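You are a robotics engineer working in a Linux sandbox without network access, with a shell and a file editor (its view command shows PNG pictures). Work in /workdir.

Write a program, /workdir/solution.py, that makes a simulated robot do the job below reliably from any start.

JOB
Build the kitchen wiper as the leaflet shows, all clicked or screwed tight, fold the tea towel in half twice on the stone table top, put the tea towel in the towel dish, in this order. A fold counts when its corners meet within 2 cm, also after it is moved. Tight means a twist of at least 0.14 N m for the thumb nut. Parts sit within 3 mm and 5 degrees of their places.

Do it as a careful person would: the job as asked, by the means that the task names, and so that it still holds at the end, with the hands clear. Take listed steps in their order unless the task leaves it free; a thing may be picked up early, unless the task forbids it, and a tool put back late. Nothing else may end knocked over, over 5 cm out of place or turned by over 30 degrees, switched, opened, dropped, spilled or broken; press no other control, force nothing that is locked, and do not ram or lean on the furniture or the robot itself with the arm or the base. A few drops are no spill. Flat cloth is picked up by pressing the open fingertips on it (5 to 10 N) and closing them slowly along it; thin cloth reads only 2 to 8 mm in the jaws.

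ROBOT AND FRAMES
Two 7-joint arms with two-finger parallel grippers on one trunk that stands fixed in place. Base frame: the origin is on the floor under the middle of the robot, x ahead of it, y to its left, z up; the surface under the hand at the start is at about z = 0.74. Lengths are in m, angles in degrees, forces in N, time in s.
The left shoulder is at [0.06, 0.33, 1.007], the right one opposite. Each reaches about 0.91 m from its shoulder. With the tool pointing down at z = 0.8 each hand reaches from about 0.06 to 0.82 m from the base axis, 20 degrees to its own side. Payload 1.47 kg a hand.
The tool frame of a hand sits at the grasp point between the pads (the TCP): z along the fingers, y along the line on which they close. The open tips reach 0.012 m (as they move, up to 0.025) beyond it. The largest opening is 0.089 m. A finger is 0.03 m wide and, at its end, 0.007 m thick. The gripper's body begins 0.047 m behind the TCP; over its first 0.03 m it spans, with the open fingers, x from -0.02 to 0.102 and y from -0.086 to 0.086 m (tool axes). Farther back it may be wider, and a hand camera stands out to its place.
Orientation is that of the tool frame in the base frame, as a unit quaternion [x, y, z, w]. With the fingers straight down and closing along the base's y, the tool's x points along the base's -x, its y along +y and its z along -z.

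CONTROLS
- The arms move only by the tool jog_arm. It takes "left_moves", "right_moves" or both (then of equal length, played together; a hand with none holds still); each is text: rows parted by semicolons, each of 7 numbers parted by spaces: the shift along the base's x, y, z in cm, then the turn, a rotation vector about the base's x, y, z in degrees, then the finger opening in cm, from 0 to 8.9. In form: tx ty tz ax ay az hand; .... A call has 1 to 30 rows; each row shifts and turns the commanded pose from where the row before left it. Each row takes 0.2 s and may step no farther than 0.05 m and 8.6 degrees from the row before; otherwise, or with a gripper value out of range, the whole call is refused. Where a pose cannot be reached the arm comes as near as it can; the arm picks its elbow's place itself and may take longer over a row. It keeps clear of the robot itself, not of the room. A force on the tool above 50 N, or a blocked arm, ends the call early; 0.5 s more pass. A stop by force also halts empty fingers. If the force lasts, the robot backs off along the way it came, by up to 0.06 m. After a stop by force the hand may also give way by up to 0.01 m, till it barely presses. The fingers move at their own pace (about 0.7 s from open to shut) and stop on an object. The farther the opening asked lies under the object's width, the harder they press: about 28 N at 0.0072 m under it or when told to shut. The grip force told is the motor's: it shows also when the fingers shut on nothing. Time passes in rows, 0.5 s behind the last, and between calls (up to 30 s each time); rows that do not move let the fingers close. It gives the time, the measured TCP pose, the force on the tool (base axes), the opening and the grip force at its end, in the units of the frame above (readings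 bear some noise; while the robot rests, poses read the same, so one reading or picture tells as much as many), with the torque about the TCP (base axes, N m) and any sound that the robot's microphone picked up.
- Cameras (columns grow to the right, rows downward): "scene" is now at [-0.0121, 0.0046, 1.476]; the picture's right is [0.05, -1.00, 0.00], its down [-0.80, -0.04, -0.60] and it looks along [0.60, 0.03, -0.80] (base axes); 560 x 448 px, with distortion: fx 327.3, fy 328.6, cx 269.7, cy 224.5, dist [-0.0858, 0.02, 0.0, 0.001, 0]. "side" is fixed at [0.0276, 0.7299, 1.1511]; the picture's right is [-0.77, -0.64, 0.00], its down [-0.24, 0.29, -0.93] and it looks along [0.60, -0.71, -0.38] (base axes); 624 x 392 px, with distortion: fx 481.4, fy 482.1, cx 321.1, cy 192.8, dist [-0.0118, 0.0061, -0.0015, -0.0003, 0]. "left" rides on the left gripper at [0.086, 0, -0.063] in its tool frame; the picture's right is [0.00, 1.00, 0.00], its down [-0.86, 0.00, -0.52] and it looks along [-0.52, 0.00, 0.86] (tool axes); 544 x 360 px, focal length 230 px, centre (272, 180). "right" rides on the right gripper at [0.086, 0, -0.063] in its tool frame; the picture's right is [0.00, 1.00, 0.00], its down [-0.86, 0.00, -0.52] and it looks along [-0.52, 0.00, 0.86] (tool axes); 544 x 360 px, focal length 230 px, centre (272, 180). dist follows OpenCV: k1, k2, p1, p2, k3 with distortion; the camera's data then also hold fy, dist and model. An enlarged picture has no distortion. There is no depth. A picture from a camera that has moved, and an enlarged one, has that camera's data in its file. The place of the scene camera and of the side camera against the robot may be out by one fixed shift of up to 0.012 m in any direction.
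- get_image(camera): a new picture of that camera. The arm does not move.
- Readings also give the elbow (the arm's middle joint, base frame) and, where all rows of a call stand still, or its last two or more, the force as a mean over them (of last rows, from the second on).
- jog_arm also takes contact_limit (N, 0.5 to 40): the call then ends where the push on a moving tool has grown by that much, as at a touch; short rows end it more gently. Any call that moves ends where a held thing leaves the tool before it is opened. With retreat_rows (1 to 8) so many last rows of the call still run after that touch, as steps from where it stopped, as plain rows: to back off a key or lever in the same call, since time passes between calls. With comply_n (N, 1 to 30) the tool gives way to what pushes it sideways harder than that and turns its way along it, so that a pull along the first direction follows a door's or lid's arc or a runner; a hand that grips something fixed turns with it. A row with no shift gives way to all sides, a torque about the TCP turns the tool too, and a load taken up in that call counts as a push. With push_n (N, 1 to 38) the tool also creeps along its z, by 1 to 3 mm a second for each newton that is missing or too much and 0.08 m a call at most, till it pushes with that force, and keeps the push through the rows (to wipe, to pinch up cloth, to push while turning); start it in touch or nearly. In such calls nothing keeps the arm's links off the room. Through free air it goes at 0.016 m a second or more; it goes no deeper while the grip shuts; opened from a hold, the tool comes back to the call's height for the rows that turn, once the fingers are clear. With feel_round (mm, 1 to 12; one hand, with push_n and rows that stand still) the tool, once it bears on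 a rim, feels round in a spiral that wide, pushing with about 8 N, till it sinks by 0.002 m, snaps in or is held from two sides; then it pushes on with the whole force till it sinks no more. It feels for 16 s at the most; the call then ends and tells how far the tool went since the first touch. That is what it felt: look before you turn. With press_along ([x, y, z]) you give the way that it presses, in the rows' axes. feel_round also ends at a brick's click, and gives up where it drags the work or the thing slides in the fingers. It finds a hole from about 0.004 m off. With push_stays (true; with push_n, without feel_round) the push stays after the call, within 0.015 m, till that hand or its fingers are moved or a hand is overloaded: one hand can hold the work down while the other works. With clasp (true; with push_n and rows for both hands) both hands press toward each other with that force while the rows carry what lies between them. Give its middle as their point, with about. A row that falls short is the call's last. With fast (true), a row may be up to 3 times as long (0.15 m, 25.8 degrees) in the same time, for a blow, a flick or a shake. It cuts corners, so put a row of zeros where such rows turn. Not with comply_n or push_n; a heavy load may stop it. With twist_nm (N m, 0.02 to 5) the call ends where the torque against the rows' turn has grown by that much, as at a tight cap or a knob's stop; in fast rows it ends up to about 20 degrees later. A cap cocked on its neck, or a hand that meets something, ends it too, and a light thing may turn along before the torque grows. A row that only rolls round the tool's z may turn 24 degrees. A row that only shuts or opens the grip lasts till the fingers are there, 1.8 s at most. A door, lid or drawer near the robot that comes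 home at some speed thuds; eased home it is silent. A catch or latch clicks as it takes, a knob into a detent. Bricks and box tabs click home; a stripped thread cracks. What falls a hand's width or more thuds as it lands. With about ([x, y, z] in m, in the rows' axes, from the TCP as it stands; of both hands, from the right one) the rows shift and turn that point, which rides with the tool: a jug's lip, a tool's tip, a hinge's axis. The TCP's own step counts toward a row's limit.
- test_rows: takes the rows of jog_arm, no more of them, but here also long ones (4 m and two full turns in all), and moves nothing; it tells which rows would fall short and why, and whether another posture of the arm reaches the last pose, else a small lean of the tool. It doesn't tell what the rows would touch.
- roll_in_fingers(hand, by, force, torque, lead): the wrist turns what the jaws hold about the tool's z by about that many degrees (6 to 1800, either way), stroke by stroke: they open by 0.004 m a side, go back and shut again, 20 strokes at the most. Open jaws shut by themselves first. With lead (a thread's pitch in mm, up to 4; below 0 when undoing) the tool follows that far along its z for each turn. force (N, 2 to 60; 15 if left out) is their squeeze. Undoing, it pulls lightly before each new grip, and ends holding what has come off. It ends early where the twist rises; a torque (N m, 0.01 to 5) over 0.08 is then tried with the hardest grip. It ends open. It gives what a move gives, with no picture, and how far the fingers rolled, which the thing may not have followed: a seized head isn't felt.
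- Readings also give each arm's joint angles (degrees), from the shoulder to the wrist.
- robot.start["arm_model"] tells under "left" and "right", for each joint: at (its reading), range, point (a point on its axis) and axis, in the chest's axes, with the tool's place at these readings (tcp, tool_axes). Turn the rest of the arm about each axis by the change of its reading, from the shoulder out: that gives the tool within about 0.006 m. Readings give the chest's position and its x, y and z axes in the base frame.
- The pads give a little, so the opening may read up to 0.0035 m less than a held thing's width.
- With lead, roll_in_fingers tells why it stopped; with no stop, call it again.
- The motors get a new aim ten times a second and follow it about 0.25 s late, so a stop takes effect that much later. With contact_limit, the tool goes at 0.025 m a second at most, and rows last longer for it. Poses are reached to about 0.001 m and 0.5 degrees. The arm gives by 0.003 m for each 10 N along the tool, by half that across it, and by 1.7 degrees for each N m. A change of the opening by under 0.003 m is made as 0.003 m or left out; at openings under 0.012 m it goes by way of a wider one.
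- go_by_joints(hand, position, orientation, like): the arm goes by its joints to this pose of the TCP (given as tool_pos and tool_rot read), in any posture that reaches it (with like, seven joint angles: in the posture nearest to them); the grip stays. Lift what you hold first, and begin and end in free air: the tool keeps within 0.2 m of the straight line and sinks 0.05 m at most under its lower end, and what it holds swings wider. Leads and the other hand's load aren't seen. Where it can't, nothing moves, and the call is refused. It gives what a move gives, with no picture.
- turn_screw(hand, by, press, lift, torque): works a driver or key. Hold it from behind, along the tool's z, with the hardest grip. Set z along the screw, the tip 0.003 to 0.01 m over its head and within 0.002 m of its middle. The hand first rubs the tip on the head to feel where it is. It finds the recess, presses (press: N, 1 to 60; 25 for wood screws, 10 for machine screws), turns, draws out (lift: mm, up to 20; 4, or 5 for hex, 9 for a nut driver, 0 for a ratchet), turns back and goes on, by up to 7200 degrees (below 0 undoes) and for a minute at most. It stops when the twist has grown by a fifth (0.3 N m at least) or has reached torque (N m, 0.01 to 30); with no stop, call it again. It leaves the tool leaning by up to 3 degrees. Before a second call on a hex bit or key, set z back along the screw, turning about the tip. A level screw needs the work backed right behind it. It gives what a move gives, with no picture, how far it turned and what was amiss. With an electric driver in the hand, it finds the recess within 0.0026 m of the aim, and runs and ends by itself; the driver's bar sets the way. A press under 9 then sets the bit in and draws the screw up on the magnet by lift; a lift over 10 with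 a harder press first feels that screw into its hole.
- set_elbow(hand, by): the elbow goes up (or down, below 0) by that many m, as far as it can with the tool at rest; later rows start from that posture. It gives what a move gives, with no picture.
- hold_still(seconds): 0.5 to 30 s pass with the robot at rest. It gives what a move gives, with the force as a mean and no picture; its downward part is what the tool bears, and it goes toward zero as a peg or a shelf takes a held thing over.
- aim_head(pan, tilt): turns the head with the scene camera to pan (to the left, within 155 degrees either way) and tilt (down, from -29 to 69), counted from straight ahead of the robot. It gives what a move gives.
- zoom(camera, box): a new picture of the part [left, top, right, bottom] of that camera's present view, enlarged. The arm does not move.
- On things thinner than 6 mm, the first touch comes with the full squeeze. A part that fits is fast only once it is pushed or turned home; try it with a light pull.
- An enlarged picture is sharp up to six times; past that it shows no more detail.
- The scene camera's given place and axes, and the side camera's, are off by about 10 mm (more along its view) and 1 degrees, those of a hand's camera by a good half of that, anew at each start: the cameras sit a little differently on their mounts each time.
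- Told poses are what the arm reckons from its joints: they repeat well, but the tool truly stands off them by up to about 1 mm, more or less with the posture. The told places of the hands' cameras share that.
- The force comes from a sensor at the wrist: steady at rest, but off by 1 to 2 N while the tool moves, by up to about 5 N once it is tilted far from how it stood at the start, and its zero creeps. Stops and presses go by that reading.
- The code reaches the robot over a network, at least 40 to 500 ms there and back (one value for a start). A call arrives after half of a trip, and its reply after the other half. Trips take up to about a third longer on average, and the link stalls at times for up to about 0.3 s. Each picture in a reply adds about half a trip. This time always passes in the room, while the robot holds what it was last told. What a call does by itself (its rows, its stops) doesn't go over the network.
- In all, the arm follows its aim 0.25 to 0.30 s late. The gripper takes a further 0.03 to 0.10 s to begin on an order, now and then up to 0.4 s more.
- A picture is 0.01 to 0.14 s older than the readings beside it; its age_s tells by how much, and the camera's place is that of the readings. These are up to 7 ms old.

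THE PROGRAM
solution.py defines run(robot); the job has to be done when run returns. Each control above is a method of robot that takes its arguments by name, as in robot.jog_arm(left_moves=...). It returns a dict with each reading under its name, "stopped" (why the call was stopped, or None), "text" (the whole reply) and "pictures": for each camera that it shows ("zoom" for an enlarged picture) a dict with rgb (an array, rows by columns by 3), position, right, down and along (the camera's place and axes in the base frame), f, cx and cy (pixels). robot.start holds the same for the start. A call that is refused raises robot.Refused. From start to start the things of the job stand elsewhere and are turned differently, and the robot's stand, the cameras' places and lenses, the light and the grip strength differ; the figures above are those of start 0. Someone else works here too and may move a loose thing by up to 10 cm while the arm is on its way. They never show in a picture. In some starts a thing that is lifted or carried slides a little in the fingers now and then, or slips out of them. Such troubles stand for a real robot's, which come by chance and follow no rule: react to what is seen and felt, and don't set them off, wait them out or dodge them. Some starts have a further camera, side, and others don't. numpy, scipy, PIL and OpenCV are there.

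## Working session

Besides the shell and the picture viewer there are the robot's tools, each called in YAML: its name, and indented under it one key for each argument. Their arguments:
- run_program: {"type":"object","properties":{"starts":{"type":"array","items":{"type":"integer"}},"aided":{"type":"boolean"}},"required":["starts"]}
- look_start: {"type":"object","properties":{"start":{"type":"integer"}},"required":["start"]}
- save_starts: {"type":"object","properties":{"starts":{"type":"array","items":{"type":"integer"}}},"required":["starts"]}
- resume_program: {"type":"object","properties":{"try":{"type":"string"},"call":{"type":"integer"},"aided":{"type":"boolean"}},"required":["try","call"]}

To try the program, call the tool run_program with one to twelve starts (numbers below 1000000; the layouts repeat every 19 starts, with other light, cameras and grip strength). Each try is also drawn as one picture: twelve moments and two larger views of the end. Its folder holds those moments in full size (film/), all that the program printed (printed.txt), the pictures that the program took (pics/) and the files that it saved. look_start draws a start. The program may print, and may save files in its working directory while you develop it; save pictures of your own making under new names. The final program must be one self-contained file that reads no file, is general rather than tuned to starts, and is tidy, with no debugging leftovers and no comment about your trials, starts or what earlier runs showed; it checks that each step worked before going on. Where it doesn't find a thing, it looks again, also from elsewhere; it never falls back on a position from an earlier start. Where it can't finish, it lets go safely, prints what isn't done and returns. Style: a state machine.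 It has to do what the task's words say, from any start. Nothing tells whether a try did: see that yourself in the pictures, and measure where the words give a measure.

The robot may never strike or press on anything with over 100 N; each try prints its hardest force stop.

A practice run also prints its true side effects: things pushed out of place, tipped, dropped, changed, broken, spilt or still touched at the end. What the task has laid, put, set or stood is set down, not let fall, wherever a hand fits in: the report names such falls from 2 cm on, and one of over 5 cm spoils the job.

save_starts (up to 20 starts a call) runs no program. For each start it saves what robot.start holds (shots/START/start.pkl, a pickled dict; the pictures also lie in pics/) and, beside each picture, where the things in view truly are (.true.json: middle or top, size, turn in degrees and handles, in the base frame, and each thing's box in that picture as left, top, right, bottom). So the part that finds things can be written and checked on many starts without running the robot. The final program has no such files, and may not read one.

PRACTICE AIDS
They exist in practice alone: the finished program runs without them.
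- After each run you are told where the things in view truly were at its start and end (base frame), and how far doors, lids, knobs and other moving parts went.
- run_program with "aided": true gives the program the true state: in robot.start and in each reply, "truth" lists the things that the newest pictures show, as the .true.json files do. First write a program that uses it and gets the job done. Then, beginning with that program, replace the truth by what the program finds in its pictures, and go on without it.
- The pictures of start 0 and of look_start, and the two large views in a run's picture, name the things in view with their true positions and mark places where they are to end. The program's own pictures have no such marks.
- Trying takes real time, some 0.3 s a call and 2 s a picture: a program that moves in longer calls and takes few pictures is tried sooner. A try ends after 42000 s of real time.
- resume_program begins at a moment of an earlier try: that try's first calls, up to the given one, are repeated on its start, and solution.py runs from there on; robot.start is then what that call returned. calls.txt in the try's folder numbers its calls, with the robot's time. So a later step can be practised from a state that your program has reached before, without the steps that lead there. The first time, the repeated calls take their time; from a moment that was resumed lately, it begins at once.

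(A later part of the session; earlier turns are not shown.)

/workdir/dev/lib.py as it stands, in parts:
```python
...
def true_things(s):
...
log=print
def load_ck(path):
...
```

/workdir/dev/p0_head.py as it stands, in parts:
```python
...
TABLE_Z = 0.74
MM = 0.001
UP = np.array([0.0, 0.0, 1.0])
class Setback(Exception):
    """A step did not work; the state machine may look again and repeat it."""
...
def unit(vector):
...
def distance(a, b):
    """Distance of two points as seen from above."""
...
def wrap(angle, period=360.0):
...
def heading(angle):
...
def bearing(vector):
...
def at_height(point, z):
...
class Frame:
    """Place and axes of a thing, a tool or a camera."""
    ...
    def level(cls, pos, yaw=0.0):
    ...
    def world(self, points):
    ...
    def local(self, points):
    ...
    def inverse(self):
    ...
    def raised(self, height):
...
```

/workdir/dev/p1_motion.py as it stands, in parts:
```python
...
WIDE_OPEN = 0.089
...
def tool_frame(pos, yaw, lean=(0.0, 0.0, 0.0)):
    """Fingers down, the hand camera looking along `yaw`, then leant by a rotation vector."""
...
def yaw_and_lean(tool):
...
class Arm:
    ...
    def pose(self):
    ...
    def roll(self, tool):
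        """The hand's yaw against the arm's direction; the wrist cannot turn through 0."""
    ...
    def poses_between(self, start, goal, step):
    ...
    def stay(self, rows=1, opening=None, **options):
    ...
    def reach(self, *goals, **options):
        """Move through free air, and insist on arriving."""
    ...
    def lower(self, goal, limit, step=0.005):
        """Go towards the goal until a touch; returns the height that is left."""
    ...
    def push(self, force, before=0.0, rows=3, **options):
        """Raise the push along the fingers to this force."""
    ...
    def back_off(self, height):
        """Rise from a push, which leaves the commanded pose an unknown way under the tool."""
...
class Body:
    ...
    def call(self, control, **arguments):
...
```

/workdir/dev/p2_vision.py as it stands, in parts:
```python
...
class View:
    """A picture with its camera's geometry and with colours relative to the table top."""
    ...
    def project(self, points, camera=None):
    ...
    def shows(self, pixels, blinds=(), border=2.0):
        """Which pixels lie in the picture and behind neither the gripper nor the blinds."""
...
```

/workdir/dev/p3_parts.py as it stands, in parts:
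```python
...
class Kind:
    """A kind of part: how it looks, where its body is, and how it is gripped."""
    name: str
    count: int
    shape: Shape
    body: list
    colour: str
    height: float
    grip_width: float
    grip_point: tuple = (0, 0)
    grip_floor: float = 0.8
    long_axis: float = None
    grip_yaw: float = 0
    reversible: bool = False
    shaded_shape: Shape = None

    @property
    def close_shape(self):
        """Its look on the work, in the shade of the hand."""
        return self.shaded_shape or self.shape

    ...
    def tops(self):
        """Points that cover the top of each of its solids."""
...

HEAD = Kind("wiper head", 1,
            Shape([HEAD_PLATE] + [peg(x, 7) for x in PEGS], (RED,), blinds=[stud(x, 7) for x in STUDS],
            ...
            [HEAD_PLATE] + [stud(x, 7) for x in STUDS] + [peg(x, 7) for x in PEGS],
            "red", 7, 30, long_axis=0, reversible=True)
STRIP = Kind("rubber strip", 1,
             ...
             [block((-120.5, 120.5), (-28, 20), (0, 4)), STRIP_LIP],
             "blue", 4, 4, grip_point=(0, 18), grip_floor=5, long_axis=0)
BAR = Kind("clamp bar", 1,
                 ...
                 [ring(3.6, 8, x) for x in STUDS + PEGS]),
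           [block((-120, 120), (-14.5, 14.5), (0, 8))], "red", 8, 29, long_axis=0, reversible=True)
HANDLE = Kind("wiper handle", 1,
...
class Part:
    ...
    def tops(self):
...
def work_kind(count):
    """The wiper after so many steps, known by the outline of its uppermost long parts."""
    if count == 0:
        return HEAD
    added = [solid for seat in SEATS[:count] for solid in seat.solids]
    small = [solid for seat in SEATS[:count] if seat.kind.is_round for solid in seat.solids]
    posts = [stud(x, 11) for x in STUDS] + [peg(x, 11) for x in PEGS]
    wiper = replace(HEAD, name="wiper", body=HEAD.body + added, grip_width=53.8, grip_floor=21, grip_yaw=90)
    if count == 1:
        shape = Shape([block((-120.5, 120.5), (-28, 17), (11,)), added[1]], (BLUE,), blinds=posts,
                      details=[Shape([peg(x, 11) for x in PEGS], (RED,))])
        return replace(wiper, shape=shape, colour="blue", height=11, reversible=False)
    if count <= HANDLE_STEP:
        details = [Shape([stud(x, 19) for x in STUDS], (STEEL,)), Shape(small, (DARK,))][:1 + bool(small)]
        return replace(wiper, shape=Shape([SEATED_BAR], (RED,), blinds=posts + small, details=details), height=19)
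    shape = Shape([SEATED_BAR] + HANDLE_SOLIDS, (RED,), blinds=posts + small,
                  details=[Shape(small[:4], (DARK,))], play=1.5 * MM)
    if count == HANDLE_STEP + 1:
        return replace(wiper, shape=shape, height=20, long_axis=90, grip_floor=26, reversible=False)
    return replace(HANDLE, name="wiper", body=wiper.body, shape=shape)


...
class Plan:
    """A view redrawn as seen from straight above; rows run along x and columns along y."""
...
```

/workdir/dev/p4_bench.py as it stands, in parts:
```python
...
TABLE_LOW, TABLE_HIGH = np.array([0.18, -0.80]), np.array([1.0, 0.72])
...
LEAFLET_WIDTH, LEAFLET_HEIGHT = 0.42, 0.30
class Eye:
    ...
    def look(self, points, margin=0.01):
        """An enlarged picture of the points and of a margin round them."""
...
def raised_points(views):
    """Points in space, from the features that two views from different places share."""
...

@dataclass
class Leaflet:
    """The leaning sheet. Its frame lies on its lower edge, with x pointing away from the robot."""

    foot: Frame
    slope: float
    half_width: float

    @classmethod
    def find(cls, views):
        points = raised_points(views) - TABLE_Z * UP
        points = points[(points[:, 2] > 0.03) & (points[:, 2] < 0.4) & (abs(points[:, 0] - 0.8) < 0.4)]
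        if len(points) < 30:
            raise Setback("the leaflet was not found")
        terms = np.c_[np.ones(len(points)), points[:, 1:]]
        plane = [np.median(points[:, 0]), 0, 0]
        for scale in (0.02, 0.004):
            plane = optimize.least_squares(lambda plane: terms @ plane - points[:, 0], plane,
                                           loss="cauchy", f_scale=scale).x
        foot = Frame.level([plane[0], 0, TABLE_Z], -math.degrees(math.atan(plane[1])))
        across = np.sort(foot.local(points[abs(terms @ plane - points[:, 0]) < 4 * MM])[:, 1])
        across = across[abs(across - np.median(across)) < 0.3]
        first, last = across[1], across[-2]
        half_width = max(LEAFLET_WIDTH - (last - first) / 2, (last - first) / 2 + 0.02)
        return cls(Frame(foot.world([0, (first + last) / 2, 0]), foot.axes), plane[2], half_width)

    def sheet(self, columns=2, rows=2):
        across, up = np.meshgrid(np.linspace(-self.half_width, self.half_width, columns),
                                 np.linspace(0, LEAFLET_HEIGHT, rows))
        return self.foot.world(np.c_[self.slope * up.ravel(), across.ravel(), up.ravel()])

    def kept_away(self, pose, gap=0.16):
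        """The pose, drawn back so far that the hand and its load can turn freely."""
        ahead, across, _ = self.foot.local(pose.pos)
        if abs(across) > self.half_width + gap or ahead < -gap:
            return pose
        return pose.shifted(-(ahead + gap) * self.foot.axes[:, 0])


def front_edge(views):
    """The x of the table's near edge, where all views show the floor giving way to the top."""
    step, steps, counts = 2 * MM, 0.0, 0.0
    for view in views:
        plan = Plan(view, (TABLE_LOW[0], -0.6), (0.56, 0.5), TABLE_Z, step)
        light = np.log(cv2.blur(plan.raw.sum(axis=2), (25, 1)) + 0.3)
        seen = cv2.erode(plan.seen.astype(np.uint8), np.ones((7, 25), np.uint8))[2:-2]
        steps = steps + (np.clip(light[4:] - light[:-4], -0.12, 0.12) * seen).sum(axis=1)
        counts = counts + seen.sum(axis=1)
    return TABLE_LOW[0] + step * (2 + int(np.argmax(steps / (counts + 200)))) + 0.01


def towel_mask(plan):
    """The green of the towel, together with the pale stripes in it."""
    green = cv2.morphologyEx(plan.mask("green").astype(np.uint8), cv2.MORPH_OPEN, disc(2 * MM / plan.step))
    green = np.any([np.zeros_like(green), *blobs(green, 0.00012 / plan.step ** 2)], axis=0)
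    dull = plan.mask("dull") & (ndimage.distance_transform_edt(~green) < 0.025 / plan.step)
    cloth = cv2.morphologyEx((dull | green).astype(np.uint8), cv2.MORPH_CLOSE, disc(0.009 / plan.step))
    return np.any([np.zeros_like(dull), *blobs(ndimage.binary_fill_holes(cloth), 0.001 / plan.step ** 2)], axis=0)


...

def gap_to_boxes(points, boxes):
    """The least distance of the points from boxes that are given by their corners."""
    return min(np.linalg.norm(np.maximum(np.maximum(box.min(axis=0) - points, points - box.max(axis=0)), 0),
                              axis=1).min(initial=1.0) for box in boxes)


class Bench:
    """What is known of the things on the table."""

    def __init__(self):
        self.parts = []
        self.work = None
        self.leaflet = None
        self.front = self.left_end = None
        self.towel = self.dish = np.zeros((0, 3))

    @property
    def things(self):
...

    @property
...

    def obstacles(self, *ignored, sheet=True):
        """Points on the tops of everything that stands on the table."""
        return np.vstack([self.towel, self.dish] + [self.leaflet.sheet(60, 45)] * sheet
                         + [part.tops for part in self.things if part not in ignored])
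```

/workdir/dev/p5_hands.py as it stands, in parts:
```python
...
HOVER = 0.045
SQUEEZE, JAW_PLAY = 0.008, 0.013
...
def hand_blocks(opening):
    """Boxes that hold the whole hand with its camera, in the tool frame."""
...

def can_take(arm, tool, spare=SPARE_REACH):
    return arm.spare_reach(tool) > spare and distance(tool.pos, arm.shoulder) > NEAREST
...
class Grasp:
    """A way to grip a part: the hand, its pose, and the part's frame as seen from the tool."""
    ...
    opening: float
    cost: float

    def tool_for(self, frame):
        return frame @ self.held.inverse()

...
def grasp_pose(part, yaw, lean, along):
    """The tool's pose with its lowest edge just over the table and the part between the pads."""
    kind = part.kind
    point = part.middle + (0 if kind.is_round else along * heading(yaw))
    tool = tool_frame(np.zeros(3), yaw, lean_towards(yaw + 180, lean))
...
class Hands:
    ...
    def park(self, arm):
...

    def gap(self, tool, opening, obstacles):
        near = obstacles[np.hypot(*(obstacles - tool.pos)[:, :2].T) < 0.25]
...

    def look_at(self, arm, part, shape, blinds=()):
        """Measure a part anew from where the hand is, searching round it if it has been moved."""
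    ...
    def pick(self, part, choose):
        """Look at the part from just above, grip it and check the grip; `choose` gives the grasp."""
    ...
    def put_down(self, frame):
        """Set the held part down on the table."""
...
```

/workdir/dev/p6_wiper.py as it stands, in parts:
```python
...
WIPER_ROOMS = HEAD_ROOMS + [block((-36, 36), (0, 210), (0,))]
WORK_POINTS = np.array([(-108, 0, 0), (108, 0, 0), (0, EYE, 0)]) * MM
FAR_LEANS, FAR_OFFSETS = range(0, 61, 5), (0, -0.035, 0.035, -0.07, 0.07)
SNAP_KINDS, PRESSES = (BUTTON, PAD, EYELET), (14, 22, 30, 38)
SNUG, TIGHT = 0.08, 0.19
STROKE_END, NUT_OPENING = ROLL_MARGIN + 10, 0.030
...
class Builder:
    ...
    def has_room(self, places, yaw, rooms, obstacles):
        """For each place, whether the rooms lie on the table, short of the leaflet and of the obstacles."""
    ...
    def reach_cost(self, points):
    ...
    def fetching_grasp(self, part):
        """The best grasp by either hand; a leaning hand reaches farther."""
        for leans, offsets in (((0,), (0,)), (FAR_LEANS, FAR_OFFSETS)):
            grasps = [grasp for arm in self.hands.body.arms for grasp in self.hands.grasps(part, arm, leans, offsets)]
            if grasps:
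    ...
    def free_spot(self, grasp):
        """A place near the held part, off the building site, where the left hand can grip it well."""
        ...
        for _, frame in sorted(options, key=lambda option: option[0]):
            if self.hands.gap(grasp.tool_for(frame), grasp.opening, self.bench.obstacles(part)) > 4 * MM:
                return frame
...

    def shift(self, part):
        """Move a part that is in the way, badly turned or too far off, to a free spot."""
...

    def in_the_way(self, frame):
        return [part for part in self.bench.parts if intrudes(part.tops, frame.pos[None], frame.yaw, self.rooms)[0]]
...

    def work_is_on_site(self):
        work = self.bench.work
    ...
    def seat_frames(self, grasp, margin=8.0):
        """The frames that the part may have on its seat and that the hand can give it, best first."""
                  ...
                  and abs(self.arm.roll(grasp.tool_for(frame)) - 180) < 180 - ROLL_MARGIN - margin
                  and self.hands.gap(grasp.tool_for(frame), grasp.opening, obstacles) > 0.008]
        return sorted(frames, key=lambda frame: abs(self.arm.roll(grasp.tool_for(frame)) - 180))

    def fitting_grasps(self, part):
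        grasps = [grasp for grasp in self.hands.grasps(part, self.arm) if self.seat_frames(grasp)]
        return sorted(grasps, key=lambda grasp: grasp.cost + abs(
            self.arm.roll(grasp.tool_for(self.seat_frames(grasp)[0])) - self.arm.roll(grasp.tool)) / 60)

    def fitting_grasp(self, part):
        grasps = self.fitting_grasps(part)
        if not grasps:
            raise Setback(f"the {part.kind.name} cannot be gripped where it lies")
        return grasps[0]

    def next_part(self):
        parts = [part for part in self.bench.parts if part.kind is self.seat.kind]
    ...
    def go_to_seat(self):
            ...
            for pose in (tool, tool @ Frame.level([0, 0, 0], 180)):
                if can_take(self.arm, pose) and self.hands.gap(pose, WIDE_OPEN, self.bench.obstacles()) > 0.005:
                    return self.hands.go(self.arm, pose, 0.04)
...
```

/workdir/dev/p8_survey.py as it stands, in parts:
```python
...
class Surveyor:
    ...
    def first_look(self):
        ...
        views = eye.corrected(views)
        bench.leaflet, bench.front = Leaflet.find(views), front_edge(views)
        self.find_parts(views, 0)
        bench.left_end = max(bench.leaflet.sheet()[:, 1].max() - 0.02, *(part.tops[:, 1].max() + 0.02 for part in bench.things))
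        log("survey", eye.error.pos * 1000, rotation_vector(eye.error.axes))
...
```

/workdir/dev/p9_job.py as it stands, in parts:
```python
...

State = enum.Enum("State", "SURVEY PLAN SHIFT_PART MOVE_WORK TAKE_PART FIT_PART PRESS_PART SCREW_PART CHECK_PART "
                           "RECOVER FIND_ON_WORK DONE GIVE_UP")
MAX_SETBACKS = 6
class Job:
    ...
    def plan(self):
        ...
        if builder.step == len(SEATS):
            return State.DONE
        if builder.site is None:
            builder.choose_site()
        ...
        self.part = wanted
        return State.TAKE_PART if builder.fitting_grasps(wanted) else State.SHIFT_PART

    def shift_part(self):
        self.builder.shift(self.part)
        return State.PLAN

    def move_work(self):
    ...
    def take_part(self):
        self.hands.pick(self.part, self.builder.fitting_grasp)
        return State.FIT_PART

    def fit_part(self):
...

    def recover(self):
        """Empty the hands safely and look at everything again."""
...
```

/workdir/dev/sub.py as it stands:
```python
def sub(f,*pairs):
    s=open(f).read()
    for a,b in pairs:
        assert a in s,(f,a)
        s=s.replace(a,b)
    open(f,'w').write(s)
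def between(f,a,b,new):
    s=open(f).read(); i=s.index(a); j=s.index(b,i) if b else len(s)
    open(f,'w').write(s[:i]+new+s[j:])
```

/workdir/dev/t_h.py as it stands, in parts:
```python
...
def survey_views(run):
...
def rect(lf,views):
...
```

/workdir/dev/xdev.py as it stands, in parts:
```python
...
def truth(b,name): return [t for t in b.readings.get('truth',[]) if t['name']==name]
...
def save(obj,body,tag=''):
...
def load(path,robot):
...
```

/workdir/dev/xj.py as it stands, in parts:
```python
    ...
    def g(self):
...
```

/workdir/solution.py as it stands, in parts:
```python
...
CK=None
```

View /workdir/pics/m.png

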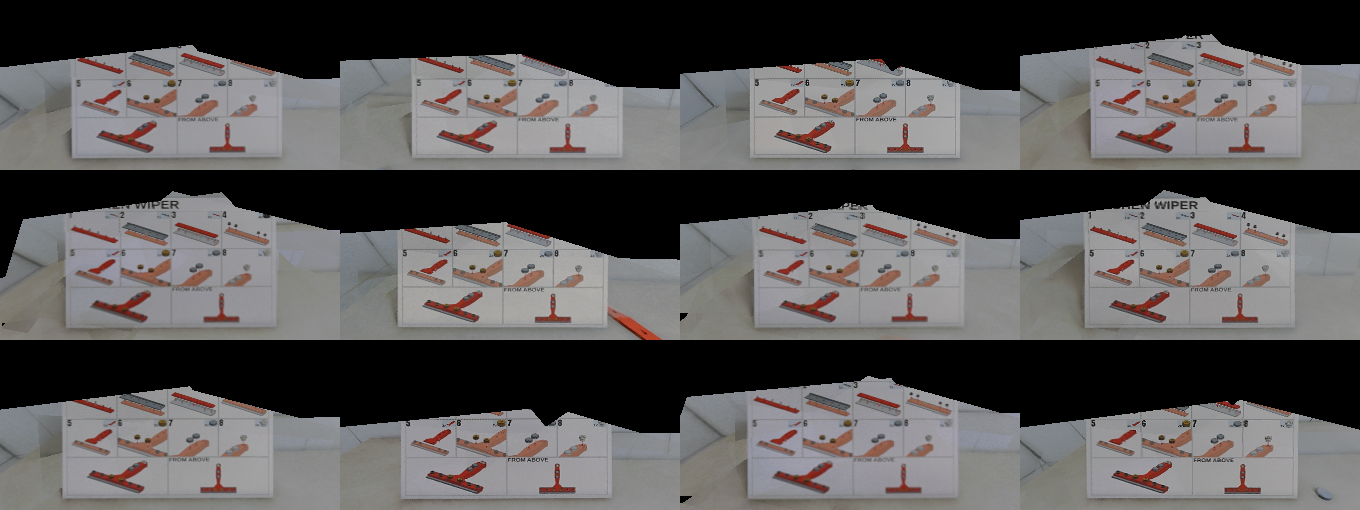

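```bash
cd /workdir/dev; python3 - <<'E'
from sub import *
between('p4_bench.py','@dataclass\nclass Leaflet','    def kept_away','''@dataclass
class Leaflet:
    """The leaning sheet. Its frame lies on its lower edge, with x pointing away from the robot."""

    foot: Frame
    slope: float

    @classmethod
    def find(cls, views):
        points = raised_points(views) - TABLE_Z * UP
        points = points[(points[:, 2] > 0.03) & (points[:, 2] < 0.4) & (abs(points[:, 0] - 0.8) < 0.4)]
        if len(points) < 30:
            raise Setback("the leaflet was not found")
        terms = np.c_[np.ones(len(points)), points[:, 1:]]
        plane = [np.median(points[:, 0]), 0, 0]
        for scale in (0.02, 0.004):
            plane = optimize.least_squares(lambda plane: terms @ plane - points[:, 0], plane,
                                           loss="cauchy", f_scale=scale).x
        y = np.median(points[abs(terms @ plane - points[:, 0]) < 4 * MM, 1])
        foot = Frame.level([plane[0] + plane[1] * y, y, TABLE_Z], -math.degrees(math.atan(plane[1])))
        return cls(foot, plane[2]).centred(views)

    def centred(self, views):
        """The same plane, with its middle between the edges where the sheet is brighter than the table."""
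        step = 2 * MM
        across, up = np.meshgrid(np.arange(-0.36, 0.36, step), np.arange(0.006, 0.07, step))
        points = self.foot.world(np.stack([self.slope * up, across, up], axis=-1))
        rises = 0.0
        for view in views:
            pixels = view.project(points).astype(np.float32)
            light = cv2.remap(view.colour.min(axis=2), pixels[..., 0], pixels[..., 1], cv2.INTER_LINEAR)
            light[~view.shows(pixels.reshape(-1, 2)).reshape(up.shape)] = np.nan
            light = np.clip(light, 0.9, 1.3)
            rises = rises + np.nansum(light[:, 4:] - light[:, :-4], axis=0)
        width = round(LEAFLET_WIDTH / step)
        middle = across[0, 2 + np.argmax(rises[:-width] - rises[width:])] + LEAFLET_WIDTH / 2
        return Leaflet(Frame(self.foot.world([0, middle, 0]), self.foot.axes), self.slope)

    def sheet(self, columns=2, rows=2):
        across, up = np.meshgrid(np.linspace(-0.52, 0.52, columns) * LEAFLET_WIDTH, np.linspace(0, LEAFLET_HEIGHT, rows))
        return self.foot.world(np.c_[self.slope * up.ravel(), across.ravel(), up.ravel()])

''')
sub('p4_bench.py',("abs(across) > self.half_width + gap","abs(across) > LEAFLET_WIDTH / 2 + gap"))
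sub('p8_survey.py',("bench.leaflet.sheet()[:, 1].max() - 0.02,","bench.leaflet.sheet()[:, 1].max() + 0.02,"))
E
cat > t_h2.py <<'E'
from t_h import *
import warnings; warnings.simplefilter('ignore')
ims=[]
for run in sorted(glob.glob('/workdir/runs/02[25]_*')):
    job,views=survey_views(run[14:]); lf=Leaflet.find(views); r=rect(lf,views)
    im=np.clip(np.nan_to_num(np.nanmedian(r,0))*140,0,255).astype(np.uint8)[:,::-1].copy()[70:]
    im[:20,[65,275]]=(0,255,0); ims.append(im); print(run[14:],lf.foot.pos,end='; ')
sheet(ims,4)
E
python3 t_h2.py
```

```text
022_start13 [0.8561 0.0958 0.74  ]; 022_start16 [0.7649 0.2883 0.74  ]; 022_start2 [0.8199 0.183  0.74  ]; 022_start3 [0.7601 0.2616 0.74  ]; 022_start7 [0.7914 0.0804 0.74  ]; 022_start8 [0.7939 0.367  0.74  ]; 025_start0 [0.8032 0.2089 0.74  ]; 025_start1 [0.8278 0.1645 0.74  ]; 025_start10 [0.7448 0.1888 0.74  ]; 025_start11 [0.7114 0.1851 0.74  ]; 025_start12 [0.8166 0.2375 0.74  ]; 025_start14 [0.8835 0.2614 0.74  ]; 025_start15 [0.7599 0.2369 0.74  ]; 025_start17 [0.8657 0.2684 0.74  ]; 025_start4 [0.8467 0.2546 0.74  ]; 025_start5 [0.7497 0.2031 0.74  ]; 025_start6 [0.711  0.2576 0.74  ]; 025_start9 [0.8118 0.1818 0.74  ]; 
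```

View /workdir/pics/m.png

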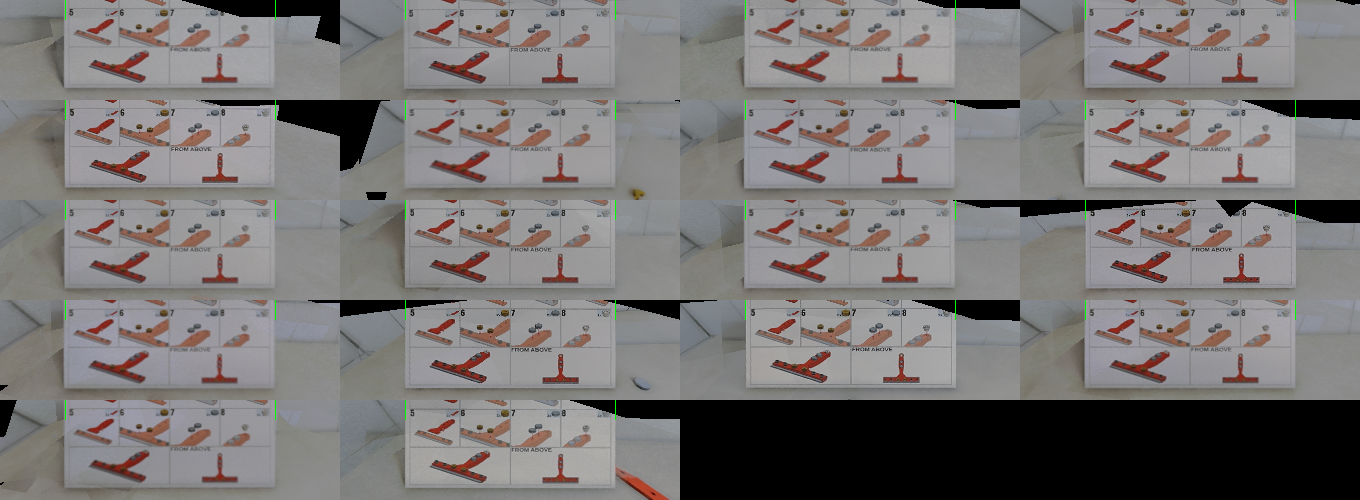

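```bash
cd /workdir/dev; python3 - <<'E'
from sub import *
sub('p3_parts.py',
("    grip_floor: float = 0.8\n","    grip_floor: float = 0.8\n    grip_offsets: tuple = (0, -9, 9)\n"),
('''"red", 7, 30, long_axis=0, reversible=True)''','''"red", 7, 53.8, grip_floor=12, long_axis=0, grip_yaw=90, reversible=True)'''),
('''grip_point=(0, 18), grip_floor=5, long_axis=0)''','''grip_point=(0, 18), grip_floor=5, grip_offsets=ALONG_BAR, long_axis=0)'''),
('''"red", 8, 29, long_axis=0, reversible=True)''','''"red", 8, 29, grip_offsets=ALONG_BAR,
           long_axis=0, reversible=True)'''),
("HEAD = Kind(","ALONG_BAR = (0, -35, 35, -70, 70)\nHEAD = Kind("),
("grip_width=53.8, grip_floor=21, grip_yaw=90)","grip_floor=21)"))
between('p4_bench.py','def gap_to_boxes','class Bench','''def gaps_to_boxes(points, boxes):
    """How far each point is from the nearest of the boxes, which are given by their corners."""
    return np.min([np.linalg.norm(np.maximum(np.maximum(box.min(axis=0) - points, points - box.max(axis=0)), 0), axis=1)
                   for box in boxes], axis=0)


''')
sub('p4_bench.py',("def obstacles(self, *ignored, sheet=True):","def obstacles(self, *ignored, sheet=True, towel=True):"),
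("np.vstack([self.towel, self.dish] + [self.leaflet","np.vstack([self.dish] + [self.towel] * towel + [self.leaflet"))
sub('p5_hands.py',("point = part.middle + (0 if kind.is_round else along * heading(yaw))","point = part.middle + along * MM * heading(yaw)"))
between('p5_hands.py','    def gap(self','    def look_at','''    def grasps(self, part, arm, awkward=False):
        """The grasps that the arm can reach without touching anything else, best first.

        An awkward grasp may lean, take the part off its middle or brush the towel.
        """
        kind, obstacles, found = part.kind, self.bench.obstacles(part, towel=not awkward), []
        yaws = range(0, 360, 10) if kind.is_round else [part.frame.yaw + kind.grip_yaw + turn for turn in (0, 180)]
        ways = [(lean, along) for lean in range(0, 61, 5) for along in kind.grip_offsets
                if lean == 0 or along == 0 or kind.grip_offsets is ALONG_BAR] if awkward else [(0, 0)]
        for yaw, (lean, along) in itertools.product(yaws, ways):
            tool = grasp_pose(part, yaw, lean, along)
            if not (can_take(arm, tool) and can_take(arm, tool.raised(HOVER), 0.0)):
                continue
            for play in (JAW_PLAY, JAW_PLAY / 2):
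                opening = kind.grip_width * MM + play
                gap = hand_gaps(tool, opening, obstacles).min()
                if gap > 2 * MM:
                    frame = Frame.level(part.frame.pos, yaw) if kind.is_round else part.frame
                    brushed = np.sum(hand_gaps(tool, opening, self.bench.towel) < 2 * MM)
                    cost = (max(0, 8 - gap / MM) + (JAW_PLAY - play) / MM + lean / 3 + abs(along) / 10
                            + brushed / 3 + abs(arm.roll(tool) - 180) / 90)
                    found.append(Grasp(part, arm, tool, tool.inverse() @ frame, opening, cost))
        return sorted(found, key=lambda grasp: grasp.cost)

''')
sub('p5_hands.py',("def can_take(arm",'''def hand_gaps(tool, opening, points):
    """How far the points that are near the hand lie from it."""
    near = points[np.hypot(*(points - tool.pos)[:, :2].T) < 0.25]
    return np.append(gaps_to_boxes(tool.local(near), hand_blocks(opening)), 0.1)


def can_take(arm'''))
sub('p6_wiper.py',("FAR_LEANS, FAR_OFFSETS = range(0, 61, 5), (0, -0.035, 0.035, -0.07, 0.07)\n",""),
("""        for leans, offsets in (((0,), (0,)), (FAR_LEANS, FAR_OFFSETS)):
            grasps = [grasp for arm in self.hands.body.arms for grasp in self.hands.grasps(part, arm, leans, offsets)]""",
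"""        for awkward in (False, True):
            grasps = [grasp for arm in self.hands.body.arms for grasp in self.hands.grasps(part, arm, awkward)]"""),
("self.hands.gap(grasp.tool_for(frame), grasp.opening, self.bench.obstacles(part)) > 4","hand_gaps(grasp.tool_for(frame), grasp.opening, self.bench.obstacles(part)).min() > 4"),
("self.hands.gap(grasp.tool_for(frame), grasp.opening, obstacles) > 0.008","hand_gaps(grasp.tool_for(frame), grasp.opening, obstacles).min() > 0.008"),
("self.hands.gap(pose, WIDE_OPEN, self.bench.obstacles()) > 0.005","hand_gaps(pose, WIDE_OPEN, self.bench.obstacles()).min() > 0.005"))
E
cat > t_i.py <<'E'
from lib import *
import time
for s,c in ((4,(0.641,-0.015)),(15,(0.467,0.0)),(14,(.782,.277))):
    f=sorted(glob.glob(f'/workdir/runs/025_start{s}/ck*.pkl'))[0]; job=load_ck(f[14:])
    p=min(job.bench.things,key=lambda p:distance(p.middle,c)); t=time.time(); g=job.builder.fetching_grasp(p)
    print(s,g.arm.side,g.tool.pos,yaw_and_lean(g.tool),g.cost,g.held.pos,time.time()-t)
E
python3 t_i.py; cat xh.py x5.py | head -80
```

```text
4 left [ 0.6474 -0.0087  0.7655] (-130.00000000000003, array([ 0., -0.,  0.])) 3.121973385494387 [-0.009   0.      0.0255] 3.4092795848846436
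15 left [ 0.4649 -0.0039  0.7655] (150.0, array([ 0., -0.,  0.])) 0.4390653988830271 [0.     0.     0.0255] 5.199886798858643
14 left [0.7735 0.2767 0.7738] (-177.5639826067015, array([ 0., -0.,  0.])) 0.9745676914898319 [ 0.009  -0.      0.0338] 0.03591108322143555


import pickle
def truth(b,name): return [t for t in b.readings['truth'] if t['name']==name]
def extra(r): return ' | '.join(l for l in r['text'].split('\n') if not any(l.startswith(k) for k in('left_','right_','chest','head pan','time_s')))
def show(a,tag='',r=None):
    print(tag,'t',a.body.readings['time_s'],a.pose.pos.round(4),'F',a.force,'T',a.reading('torque'),'g',a.width,a.reading('finger_force'),extra(r) if r else '')
def zoom_at(a,p,z=2):
    d=(a.pose@NOMINAL_MOUNT).local(p); u,v=272+230*d[0]/d[2],180+230*d[1]/d[2]
    w,h=272/z,180/z; u=min(max(u,w),544-w); v=min(max(v,h),360-h)
    return a.body.call('zoom',camera=a.side,box=[round(u-w),round(v-h),round(u+w),round(v+h)])
def run(robot):
    b=Body(robot); R=b.right; L=b.left
    t=truth(b,'tea towel')[0]; c=np.array(t['own_corners']); mid=np.array(t['centre'])
    L.take_posture(tool_frame([0.40,0.35,1.08],-60))
    R.take_posture(tool_frame([mid[0]-0.02,mid[1]-0.08,0.98],90))
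    zoom_at(R,mid,1.3)
    R.move(tool_frame([mid[0]+0.08,mid[1]-0.02,0.98],180))
    zoom_at(R,mid,1.3)
    # pinch corner 2
    inward=unit(at_height(mid-c[2],0))
    p=c[2]+0.025*inward
    yaw=bearing(inward)
    print('yaw',yaw)
    R.move(tool_frame(at_height(p,0.80),yaw),opening=0.04)
    zoom_at(R,p,1.5)
    r=R.move(tool_frame(at_height(p,0.755),yaw),contact_limit=4); show(R,'touch',r)
    r=R.stay(4,push_n=7); show(R,'push',r)
    for o in (0.03,0.02,0.01,0.0):
        r=R.stay(2,opening=o,push_n=7); show(R,'close',r)
    R.move(R.aim.raised(0.05)); show(R,'lift'); zoom_at(R,R.pose.pos,1.5)
    R.move(tool_frame([mid[0],mid[1],1.2],yaw),step=0.03); show(R,'high')
    b.call('get_image',camera='scene'); print(truth(b,'tea towel'))
```

```bash
cd /workdir/dev; cat > t_j.py <<'E'
from t_h import *
import warnings; warnings.simplefilter('ignore')
ims=[]
for run in sorted(glob.glob('/workdir/runs/02[25]_*')):
    job,views=survey_views(run[14:]); s=int(run.split('start')[1]); b=job.bench
    top=[t for t in true_things(s) if 'table' in t['name']][0]['top']
    step=2*MM; steps=counts=0.; st=[]
    for view in views:
        plan=Plan(view,(b.front+0.02,0.3),(b.front+0.34,0.9),TABLE_Z,step)
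        light=np.log(cv2.blur(plan.raw.sum(axis=2),(1,25))+0.3)
        seen=cv2.erode(plan.seen.astype(np.uint8),np.ones((25,7),np.uint8))[:,2:-2]
        steps=steps+(np.clip(light[:,:-4]-light[:,4:],-0.12,0.12)*seen).sum(axis=0); counts=counts+seen.sum(axis=0)
        st.append(np.where(plan.seen[...,None],plan.raw,np.nan))
    sc=steps/(counts+200); i=np.argmax(sc)
    print(s,round(top[1]+0.69,3),round(0.3+step*(2+i),3),sc[i].round(3),np.sort(sc[abs(np.arange(len(sc))-i)>6])[-1].round(3),round(b.left_end,2),end=' | ')
    ims.append(np.clip(np.nan_to_num(np.nanmedian(st,0))*140,0,255).astype(np.uint8)[::-1,::-1])
sheet(ims,5)
E
python3 t_j.py
```

```text
13 0.64 0.648 0.082 0.052 0.53 | 16 0.69 0.334 0.076 0.064 0.57 | 2 0.64 0.648 0.073 0.035 0.55 | 3 0.69 0.696 0.061 0.059 0.57 | 7 0.54 0.546 0.094 0.021 0.39 | 8 0.74 0.384 0.053 0.053 0.62 | 0 0.64 0.646 0.081 0.045 0.46 | 1 0.64 0.648 0.076 0.024 0.47 | 10 0.64 0.646 0.076 0.027 0.5 | 11 0.69 0.356 0.059 0.053 0.56 | 12 0.64 0.646 0.079 0.036 0.47 | 14 0.74 0.746 0.066 0.049 0.58 | 15 0.69 0.698 0.059 0.043 0.52 | 17 0.64 0.646 0.08 0.023 0.53 | 4 0.69 0.698 0.06 0.035 0.59 | 5 0.64 0.646 0.071 0.033 0.45 | 6 0.69 0.362 0.08 0.055 0.52 | 9 0.54 0.548 0.087 0.008 0.41 | 
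```

View /workdir/pics/m.png

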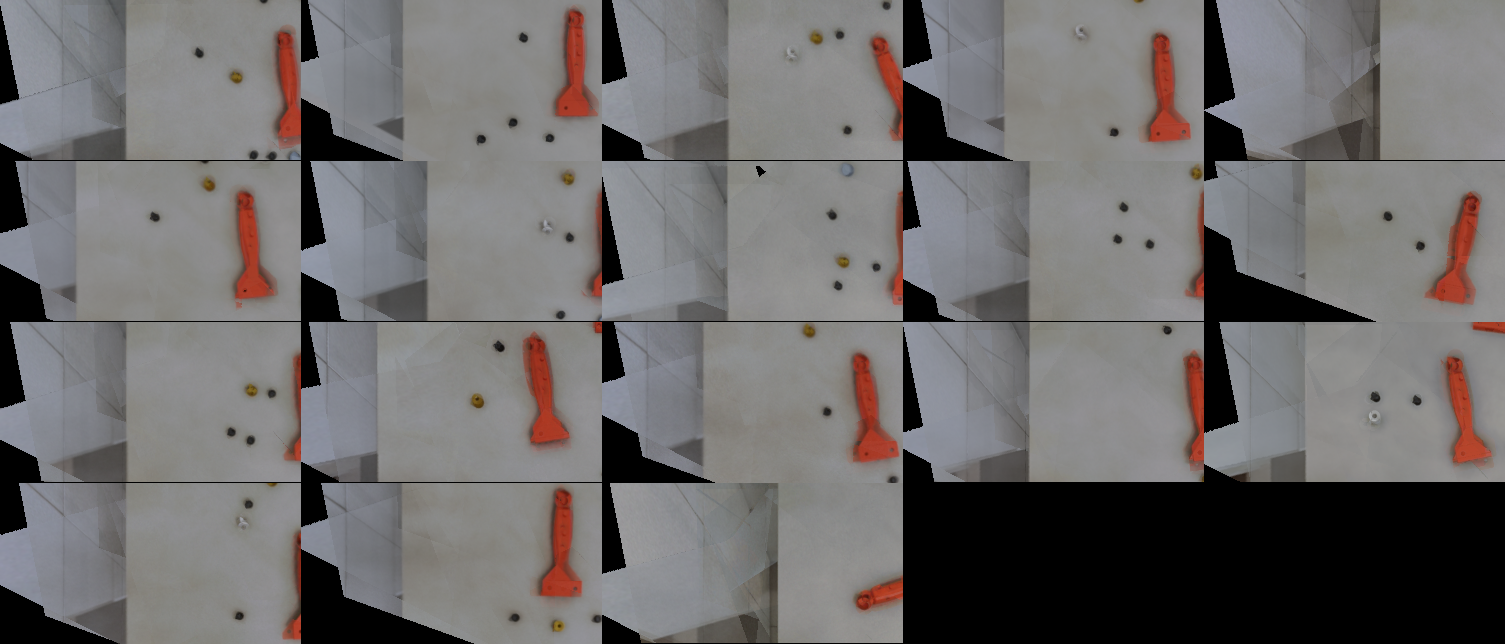

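```bash
cd /workdir/dev; python3 - <<'E'
from sub import *
between('p4_bench.py','def front_edge','def towel_mask','''def table_edge(views, low, high, axis, inwards):
    """Where between two corners all views show the floor giving way to the top, going along an axis."""
    step, rises, counts = 2 * MM, 0.0, 0.0
    for view in views:
        plan = Plan(view, low, high, TABLE_Z, step)
        light, seen = (np.moveaxis(layer, axis, 0) for layer in (plan.raw.sum(axis=2), plan.seen.astype(np.uint8)))
        light = np.log(ndimage.uniform_filter1d(light, 25, axis=1) + 0.3)
        seen = ndimage.minimum_filter(seen, (7, 25))[2:-2]
        rises = rises + (np.clip(inwards * (light[4:] - light[:-4]), -0.12, 0.12) * seen).sum(axis=1)
        counts = counts + seen.sum(axis=1)
    return low[axis] + step * (2 + int(np.argmax(rises / (counts + 200))))


''')
sub('p8_survey.py',("bench.leaflet, bench.front = Leaflet.find(views), front_edge(views)","""bench.leaflet = Leaflet.find(views)
        bench.front = table_edge(views, (TABLE_LOW[0], -0.6), (0.56, 0.5), 0, 1) + 0.01"""),
("""        bench.left_end = max(bench.leaflet.sheet()[:, 1].max() + 0.02, *(part.tops[:, 1].max() + 0.02 for part in bench.things))
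""","""        used = bench.obstacles()[:, 1].max()
        bench.left_end = max(used, table_edge(views, (bench.front, used + 0.01), (bench.front + 0.32, 0.9), 1, -1) - 0.05)
"""))
sub('p5_hands.py',("""    cost: float

""","""    cost: float
    fits: bool = False

"""),
("""        kind, obstacles, found = part.kind, self.bench.obstacles(part, towel=not awkward), []
""","""        kind, obstacles, found = part.kind, self.bench.obstacles(part, towel=not awkward), []
        obstacles = obstacles[np.hypot(*(obstacles - part.middle)[:, :2].T) < (0.25 if awkward else 0.15)]
"""))
between('p6_wiper.py','    def fitting_grasps(self','    def next_part','''    def fitting_grasps(self, part):
        """The grasps with which the left hand can put the part on its seat, best first."""
        grasps = [replace(grasp, fits=True) for grasp in self.hands.grasps(part, self.arm) if self.seat_frames(grasp)]
        return sorted(grasps, key=lambda grasp: grasp.cost + abs(
            self.arm.roll(grasp.tool_for(self.seat_frames(grasp)[0])) - self.arm.roll(grasp.tool)) / 60)

    def best_grasp(self, part):
        return (self.fitting_grasps(part) or [self.fetching_grasp(part)])[0]

''')
between('p6_wiper.py','    def shift(self','    def in_the_way','')
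sub('p6_wiper.py',("""    def work_is_on_site(self):""","""    def set_aside(self):
        \"\"\"Put the finished wiper where it leaves the most room for the towel.\"\"\"
        self.hands.pick(self.bench.work, self.fetching_grasp)
        grasp, options = self.hands.load, []
        obstacles = self.bench.obstacles(grasp.part, sheet=False)
        for yaw in range(0, 360, 15):
            places = self.places()
            for place in places[self.has_room(places, yaw, WIPER_ROOMS, obstacles)]:
                frame = Frame.level(place, yaw)
                tool = grasp.tool_for(frame)
                if can_take(grasp.arm, tool, 0.03) and self.reach_cost(tool.pos) < 1:
                    turn = abs(grasp.arm.roll(tool) - grasp.arm.roll(grasp.tool))
                    options.append((min(frame.world(np.vstack(WIPER_ROOMS))[:, 1].min(), ASIDE) - turn / 4000, frame))
        self.hands.put_down(max(options, key=lambda option: option[0], default=(0, grasp.part.frame))[1])

    def work_is_on_site(self):"""),
("SNUG, TIGHT =","ASIDE = 0.36\nSNUG, TIGHT ="))
sub('p9_job.py',("SHIFT_PART MOVE_WORK","SHIFT_PART LAY_PART_DOWN MOVE_WORK"),
("RECOVER FIND_ON_WORK DONE","RECOVER FIND_ON_WORK SET_WIPER_ASIDE DONE"),
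("            return State.DONE\n","            return State.SET_WIPER_ASIDE\n"),
("        return State.TAKE_PART if builder.fitting_grasps(wanted) else State.SHIFT_PART\n","        return State.TAKE_PART\n"),
("""        self.builder.shift(self.part)
        return State.PLAN
""","""        self.hands.pick(self.part, self.builder.fetching_grasp)
        return State.LAY_PART_DOWN

    def lay_part_down(self):
        self.hands.put_down(self.builder.free_spot(self.hands.load))
        return State.PLAN
"""),
("""        self.hands.pick(self.part, self.builder.fitting_grasp)
        return State.FIT_PART
""","""        self.hands.pick(self.part, self.builder.best_grasp)
        return State.FIT_PART if self.hands.load.fits else State.LAY_PART_DOWN
"""),
("""    def recover(self):""","""    def set_wiper_aside(self):
        self.builder.set_aside()
        return State.DONE

    def recover(self):"""))
E
cat > t_j.py <<'E'
from t_h import *
for run in sorted(glob.glob('/workdir/runs/02[25]_*')):
    job,views=survey_views(run[14:]); s=int(run.split('start')[1]); b=job.bench
    top=[t for t in true_things(s) if 'table' in t['name']][0]['top']
    b.leaflet=Leaflet.find(views); used=b.obstacles()[:,1].max()
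    print(s,round(table_edge(views,(TABLE_LOW[0],-0.6),(0.56,0.5),0,1)-top[0]+.35,3),round(table_edge(views,(b.front,used+0.01),(b.front+0.32,0.9),1,-1)-top[1]-.69,3),end=' | ')
E
python3 t_j.py
cat > xt.py <<'E'


# ---- towel experiments
def tw(b):
    r=b.call('get_image',camera='scene'); t=truth(b,'tea towel')
    if not t: log('no truth'); return None
    t=t[0]; c=np.array(t['own_corners']); log('TOWEL',c.tolist(),{k:v for k,v in t.items() if k not in('own_corners','name','box')}); return c
SHOT=[0]
def snap(b,tag,p=None,half=0.3):
    SHOT[0]+=1
    pic=b.call('get_image',camera='scene')['pictures']['scene']
    if p is not None:
        v=View(pic); u=v.project(np.array(p)); w=half*v.focal/v.camera.local(np.array(p))[2]; h=w*.8
        u=np.clip(u,[w,h],v.size-[w,h]); pic=b.call('zoom',camera='scene',box=[round(u[0]-w),round(u[1]-h),round(u[0]+w),round(u[1]+h)])['pictures']['zoom']
    cv2.imwrite('s%02d_%s.png'%(SHOT[0],tag),np.asarray(pic['rgb'])[...,2::-1])
    t=truth(b,'tea towel')
    if t: log('TOWEL',tag,t[0]['own_corners'],{k:v for k,v in t[0].items() if k not in('own_corners','name','box')}); return np.array(t[0]['own_corners'])
def hsnap(job,arm,tag,p,margin=0.05):
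    SHOT[0]+=1; v=job.hands.eyes[arm].look([p],margin); cv2.imwrite('s%02d_%s.png'%(SHOT[0],tag),v.rgb[...,::-1].astype(np.uint8)); return v
def pinch(arm,p,yaw,opening=0.03,force=7,lean=(0,0,0)):
    arm.reach(tool_frame(at_height(arm.aim.pos,max(0.84,arm.aim.pos[2])),*yaw_and_lean(arm.aim)),tool_frame(at_height(p,0.84),yaw,lean),tool_frame(at_height(p,0.79),yaw,lean),opening=opening)
    arm.lower(tool_frame(at_height(p,0.758),yaw,lean),3)
    arm.push(force)
    arm.stay(3,opening=opening/2,push_n=force)
    arm.stay(3,opening=0.0,push_n=force)
    arm.back_off(0.012)
def both(b,pairs,step=0.02,**o):
    L,R=b.left,b.right; ps={L:[],R:[]}; last={L:L.aim,R:R.aim}
    for l,r in pairs:
        n=max(len(a.poses_between(last[a],g,step)) for a,g in((L,l),(R,r)))
        for a,g in((L,l),(R,r)):
            (y0,l0),(y1,l1)=yaw_and_lean(last[a]),yaw_and_lean(g)
            ps[a]+=[tool_frame(last[a].pos+t*(g.pos-last[a].pos),y0+t*wrap(y1-y0),l0+t*(l1-l0)) for t in np.arange(1,n+1)/n]; last[a]=g
    return b.play(ps,**o)
def hold_pair(mid,width,yaw=0):
    d=heading(yaw+90)*width/2; mid=np.array(mid,float)
    return tool_frame(mid+d,yaw-90),tool_frame(mid-d,yaw+90)
E
cat > xe.py <<'E'
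def run(robot):
    job=load(CK,robot); b=job.body; L,R=b.arms; job.bench.left_end=0.62
    job.builder.set_aside(); job.hands.park(L); save(job,b,'aside')
    c=snap(b,'start',(0.5,-0.1,0.74))
    along=unit(c[3]-c[2]); inward=np.array([-along[1],along[0],0]); yaw=bearing(inward)+180
    pl=c[3]-0.02*along+0.02*inward; pr=c[2]+0.02*along+0.02*inward
    pinch(R,pr,yaw+90); hsnap(job,R,'pinchR',R.pose.pos-0.03*UP)
    pinch(L,pl,yaw-90); hsnap(job,L,'pinchL',L.pose.pos-0.03*UP)
    w=distance(pl,pr); m=(pl+pr)/2
    both(b,[hold_pair(at_height(m,0.85),w,yaw),hold_pair([0.55,-0.1,1.0],w,yaw/2),hold_pair([0.55,0,1.12],w)])
    snap(b,'hang',(0.55,0,0.9))
    for k in (0.01,0.02,0.03):
        both(b,[hold_pair([0.55,0,1.12],w+k)]); b.play({L:[L.aim]*3,R:[R.aim]*3})
    w+=0.015
    both(b,[hold_pair([0.62,0,1.09],w),hold_pair([0.58,0,1.03],w)]); snap(b,'touch',(0.55,0,0.85))
    both(b,[hold_pair([0.42,0,0.87],w)]); snap(b,'lay',(0.5,0,0.74))
    both(b,[hold_pair([0.33,0,0.785],w),hold_pair([0.29,0,0.772],w)]); snap(b,'laid',(0.45,0,0.74))
    L.opening=R.opening=0.03; b.play({L:[L.aim]*2,R:[R.aim]*2})
    both(b,[hold_pair([0.29,0,0.86],w),hold_pair([0.33,0,1.0],0.7)]); snap(b,'free',(0.45,0,0.74)); save(job,b,'flat')
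E
ls ../runs/025_start6/ck* | tail -1
```

```text
13 -0.008 0.008 | 16 -0.008 0.006 | 2 -0.01 0.007 | 3 -0.006 0.007 | 7 -0.012 0.006 | 8 -0.008 0.007 | 0 -0.01 0.007 | 1 -0.008 0.008 | 10 -0.01 0.006 | 11 -0.008 0.007 | 12 -0.008 0.006 | 14 -0.008 0.005 | 15 -0.008 0.007 | 17 -0.01 0.006 | 4 -0.008 0.007 | 5 -0.008 0.006 | 6 -0.008 0.008 | 9 -0.012 0.008 | ../runs/025_start6/ck0458.pkl
```

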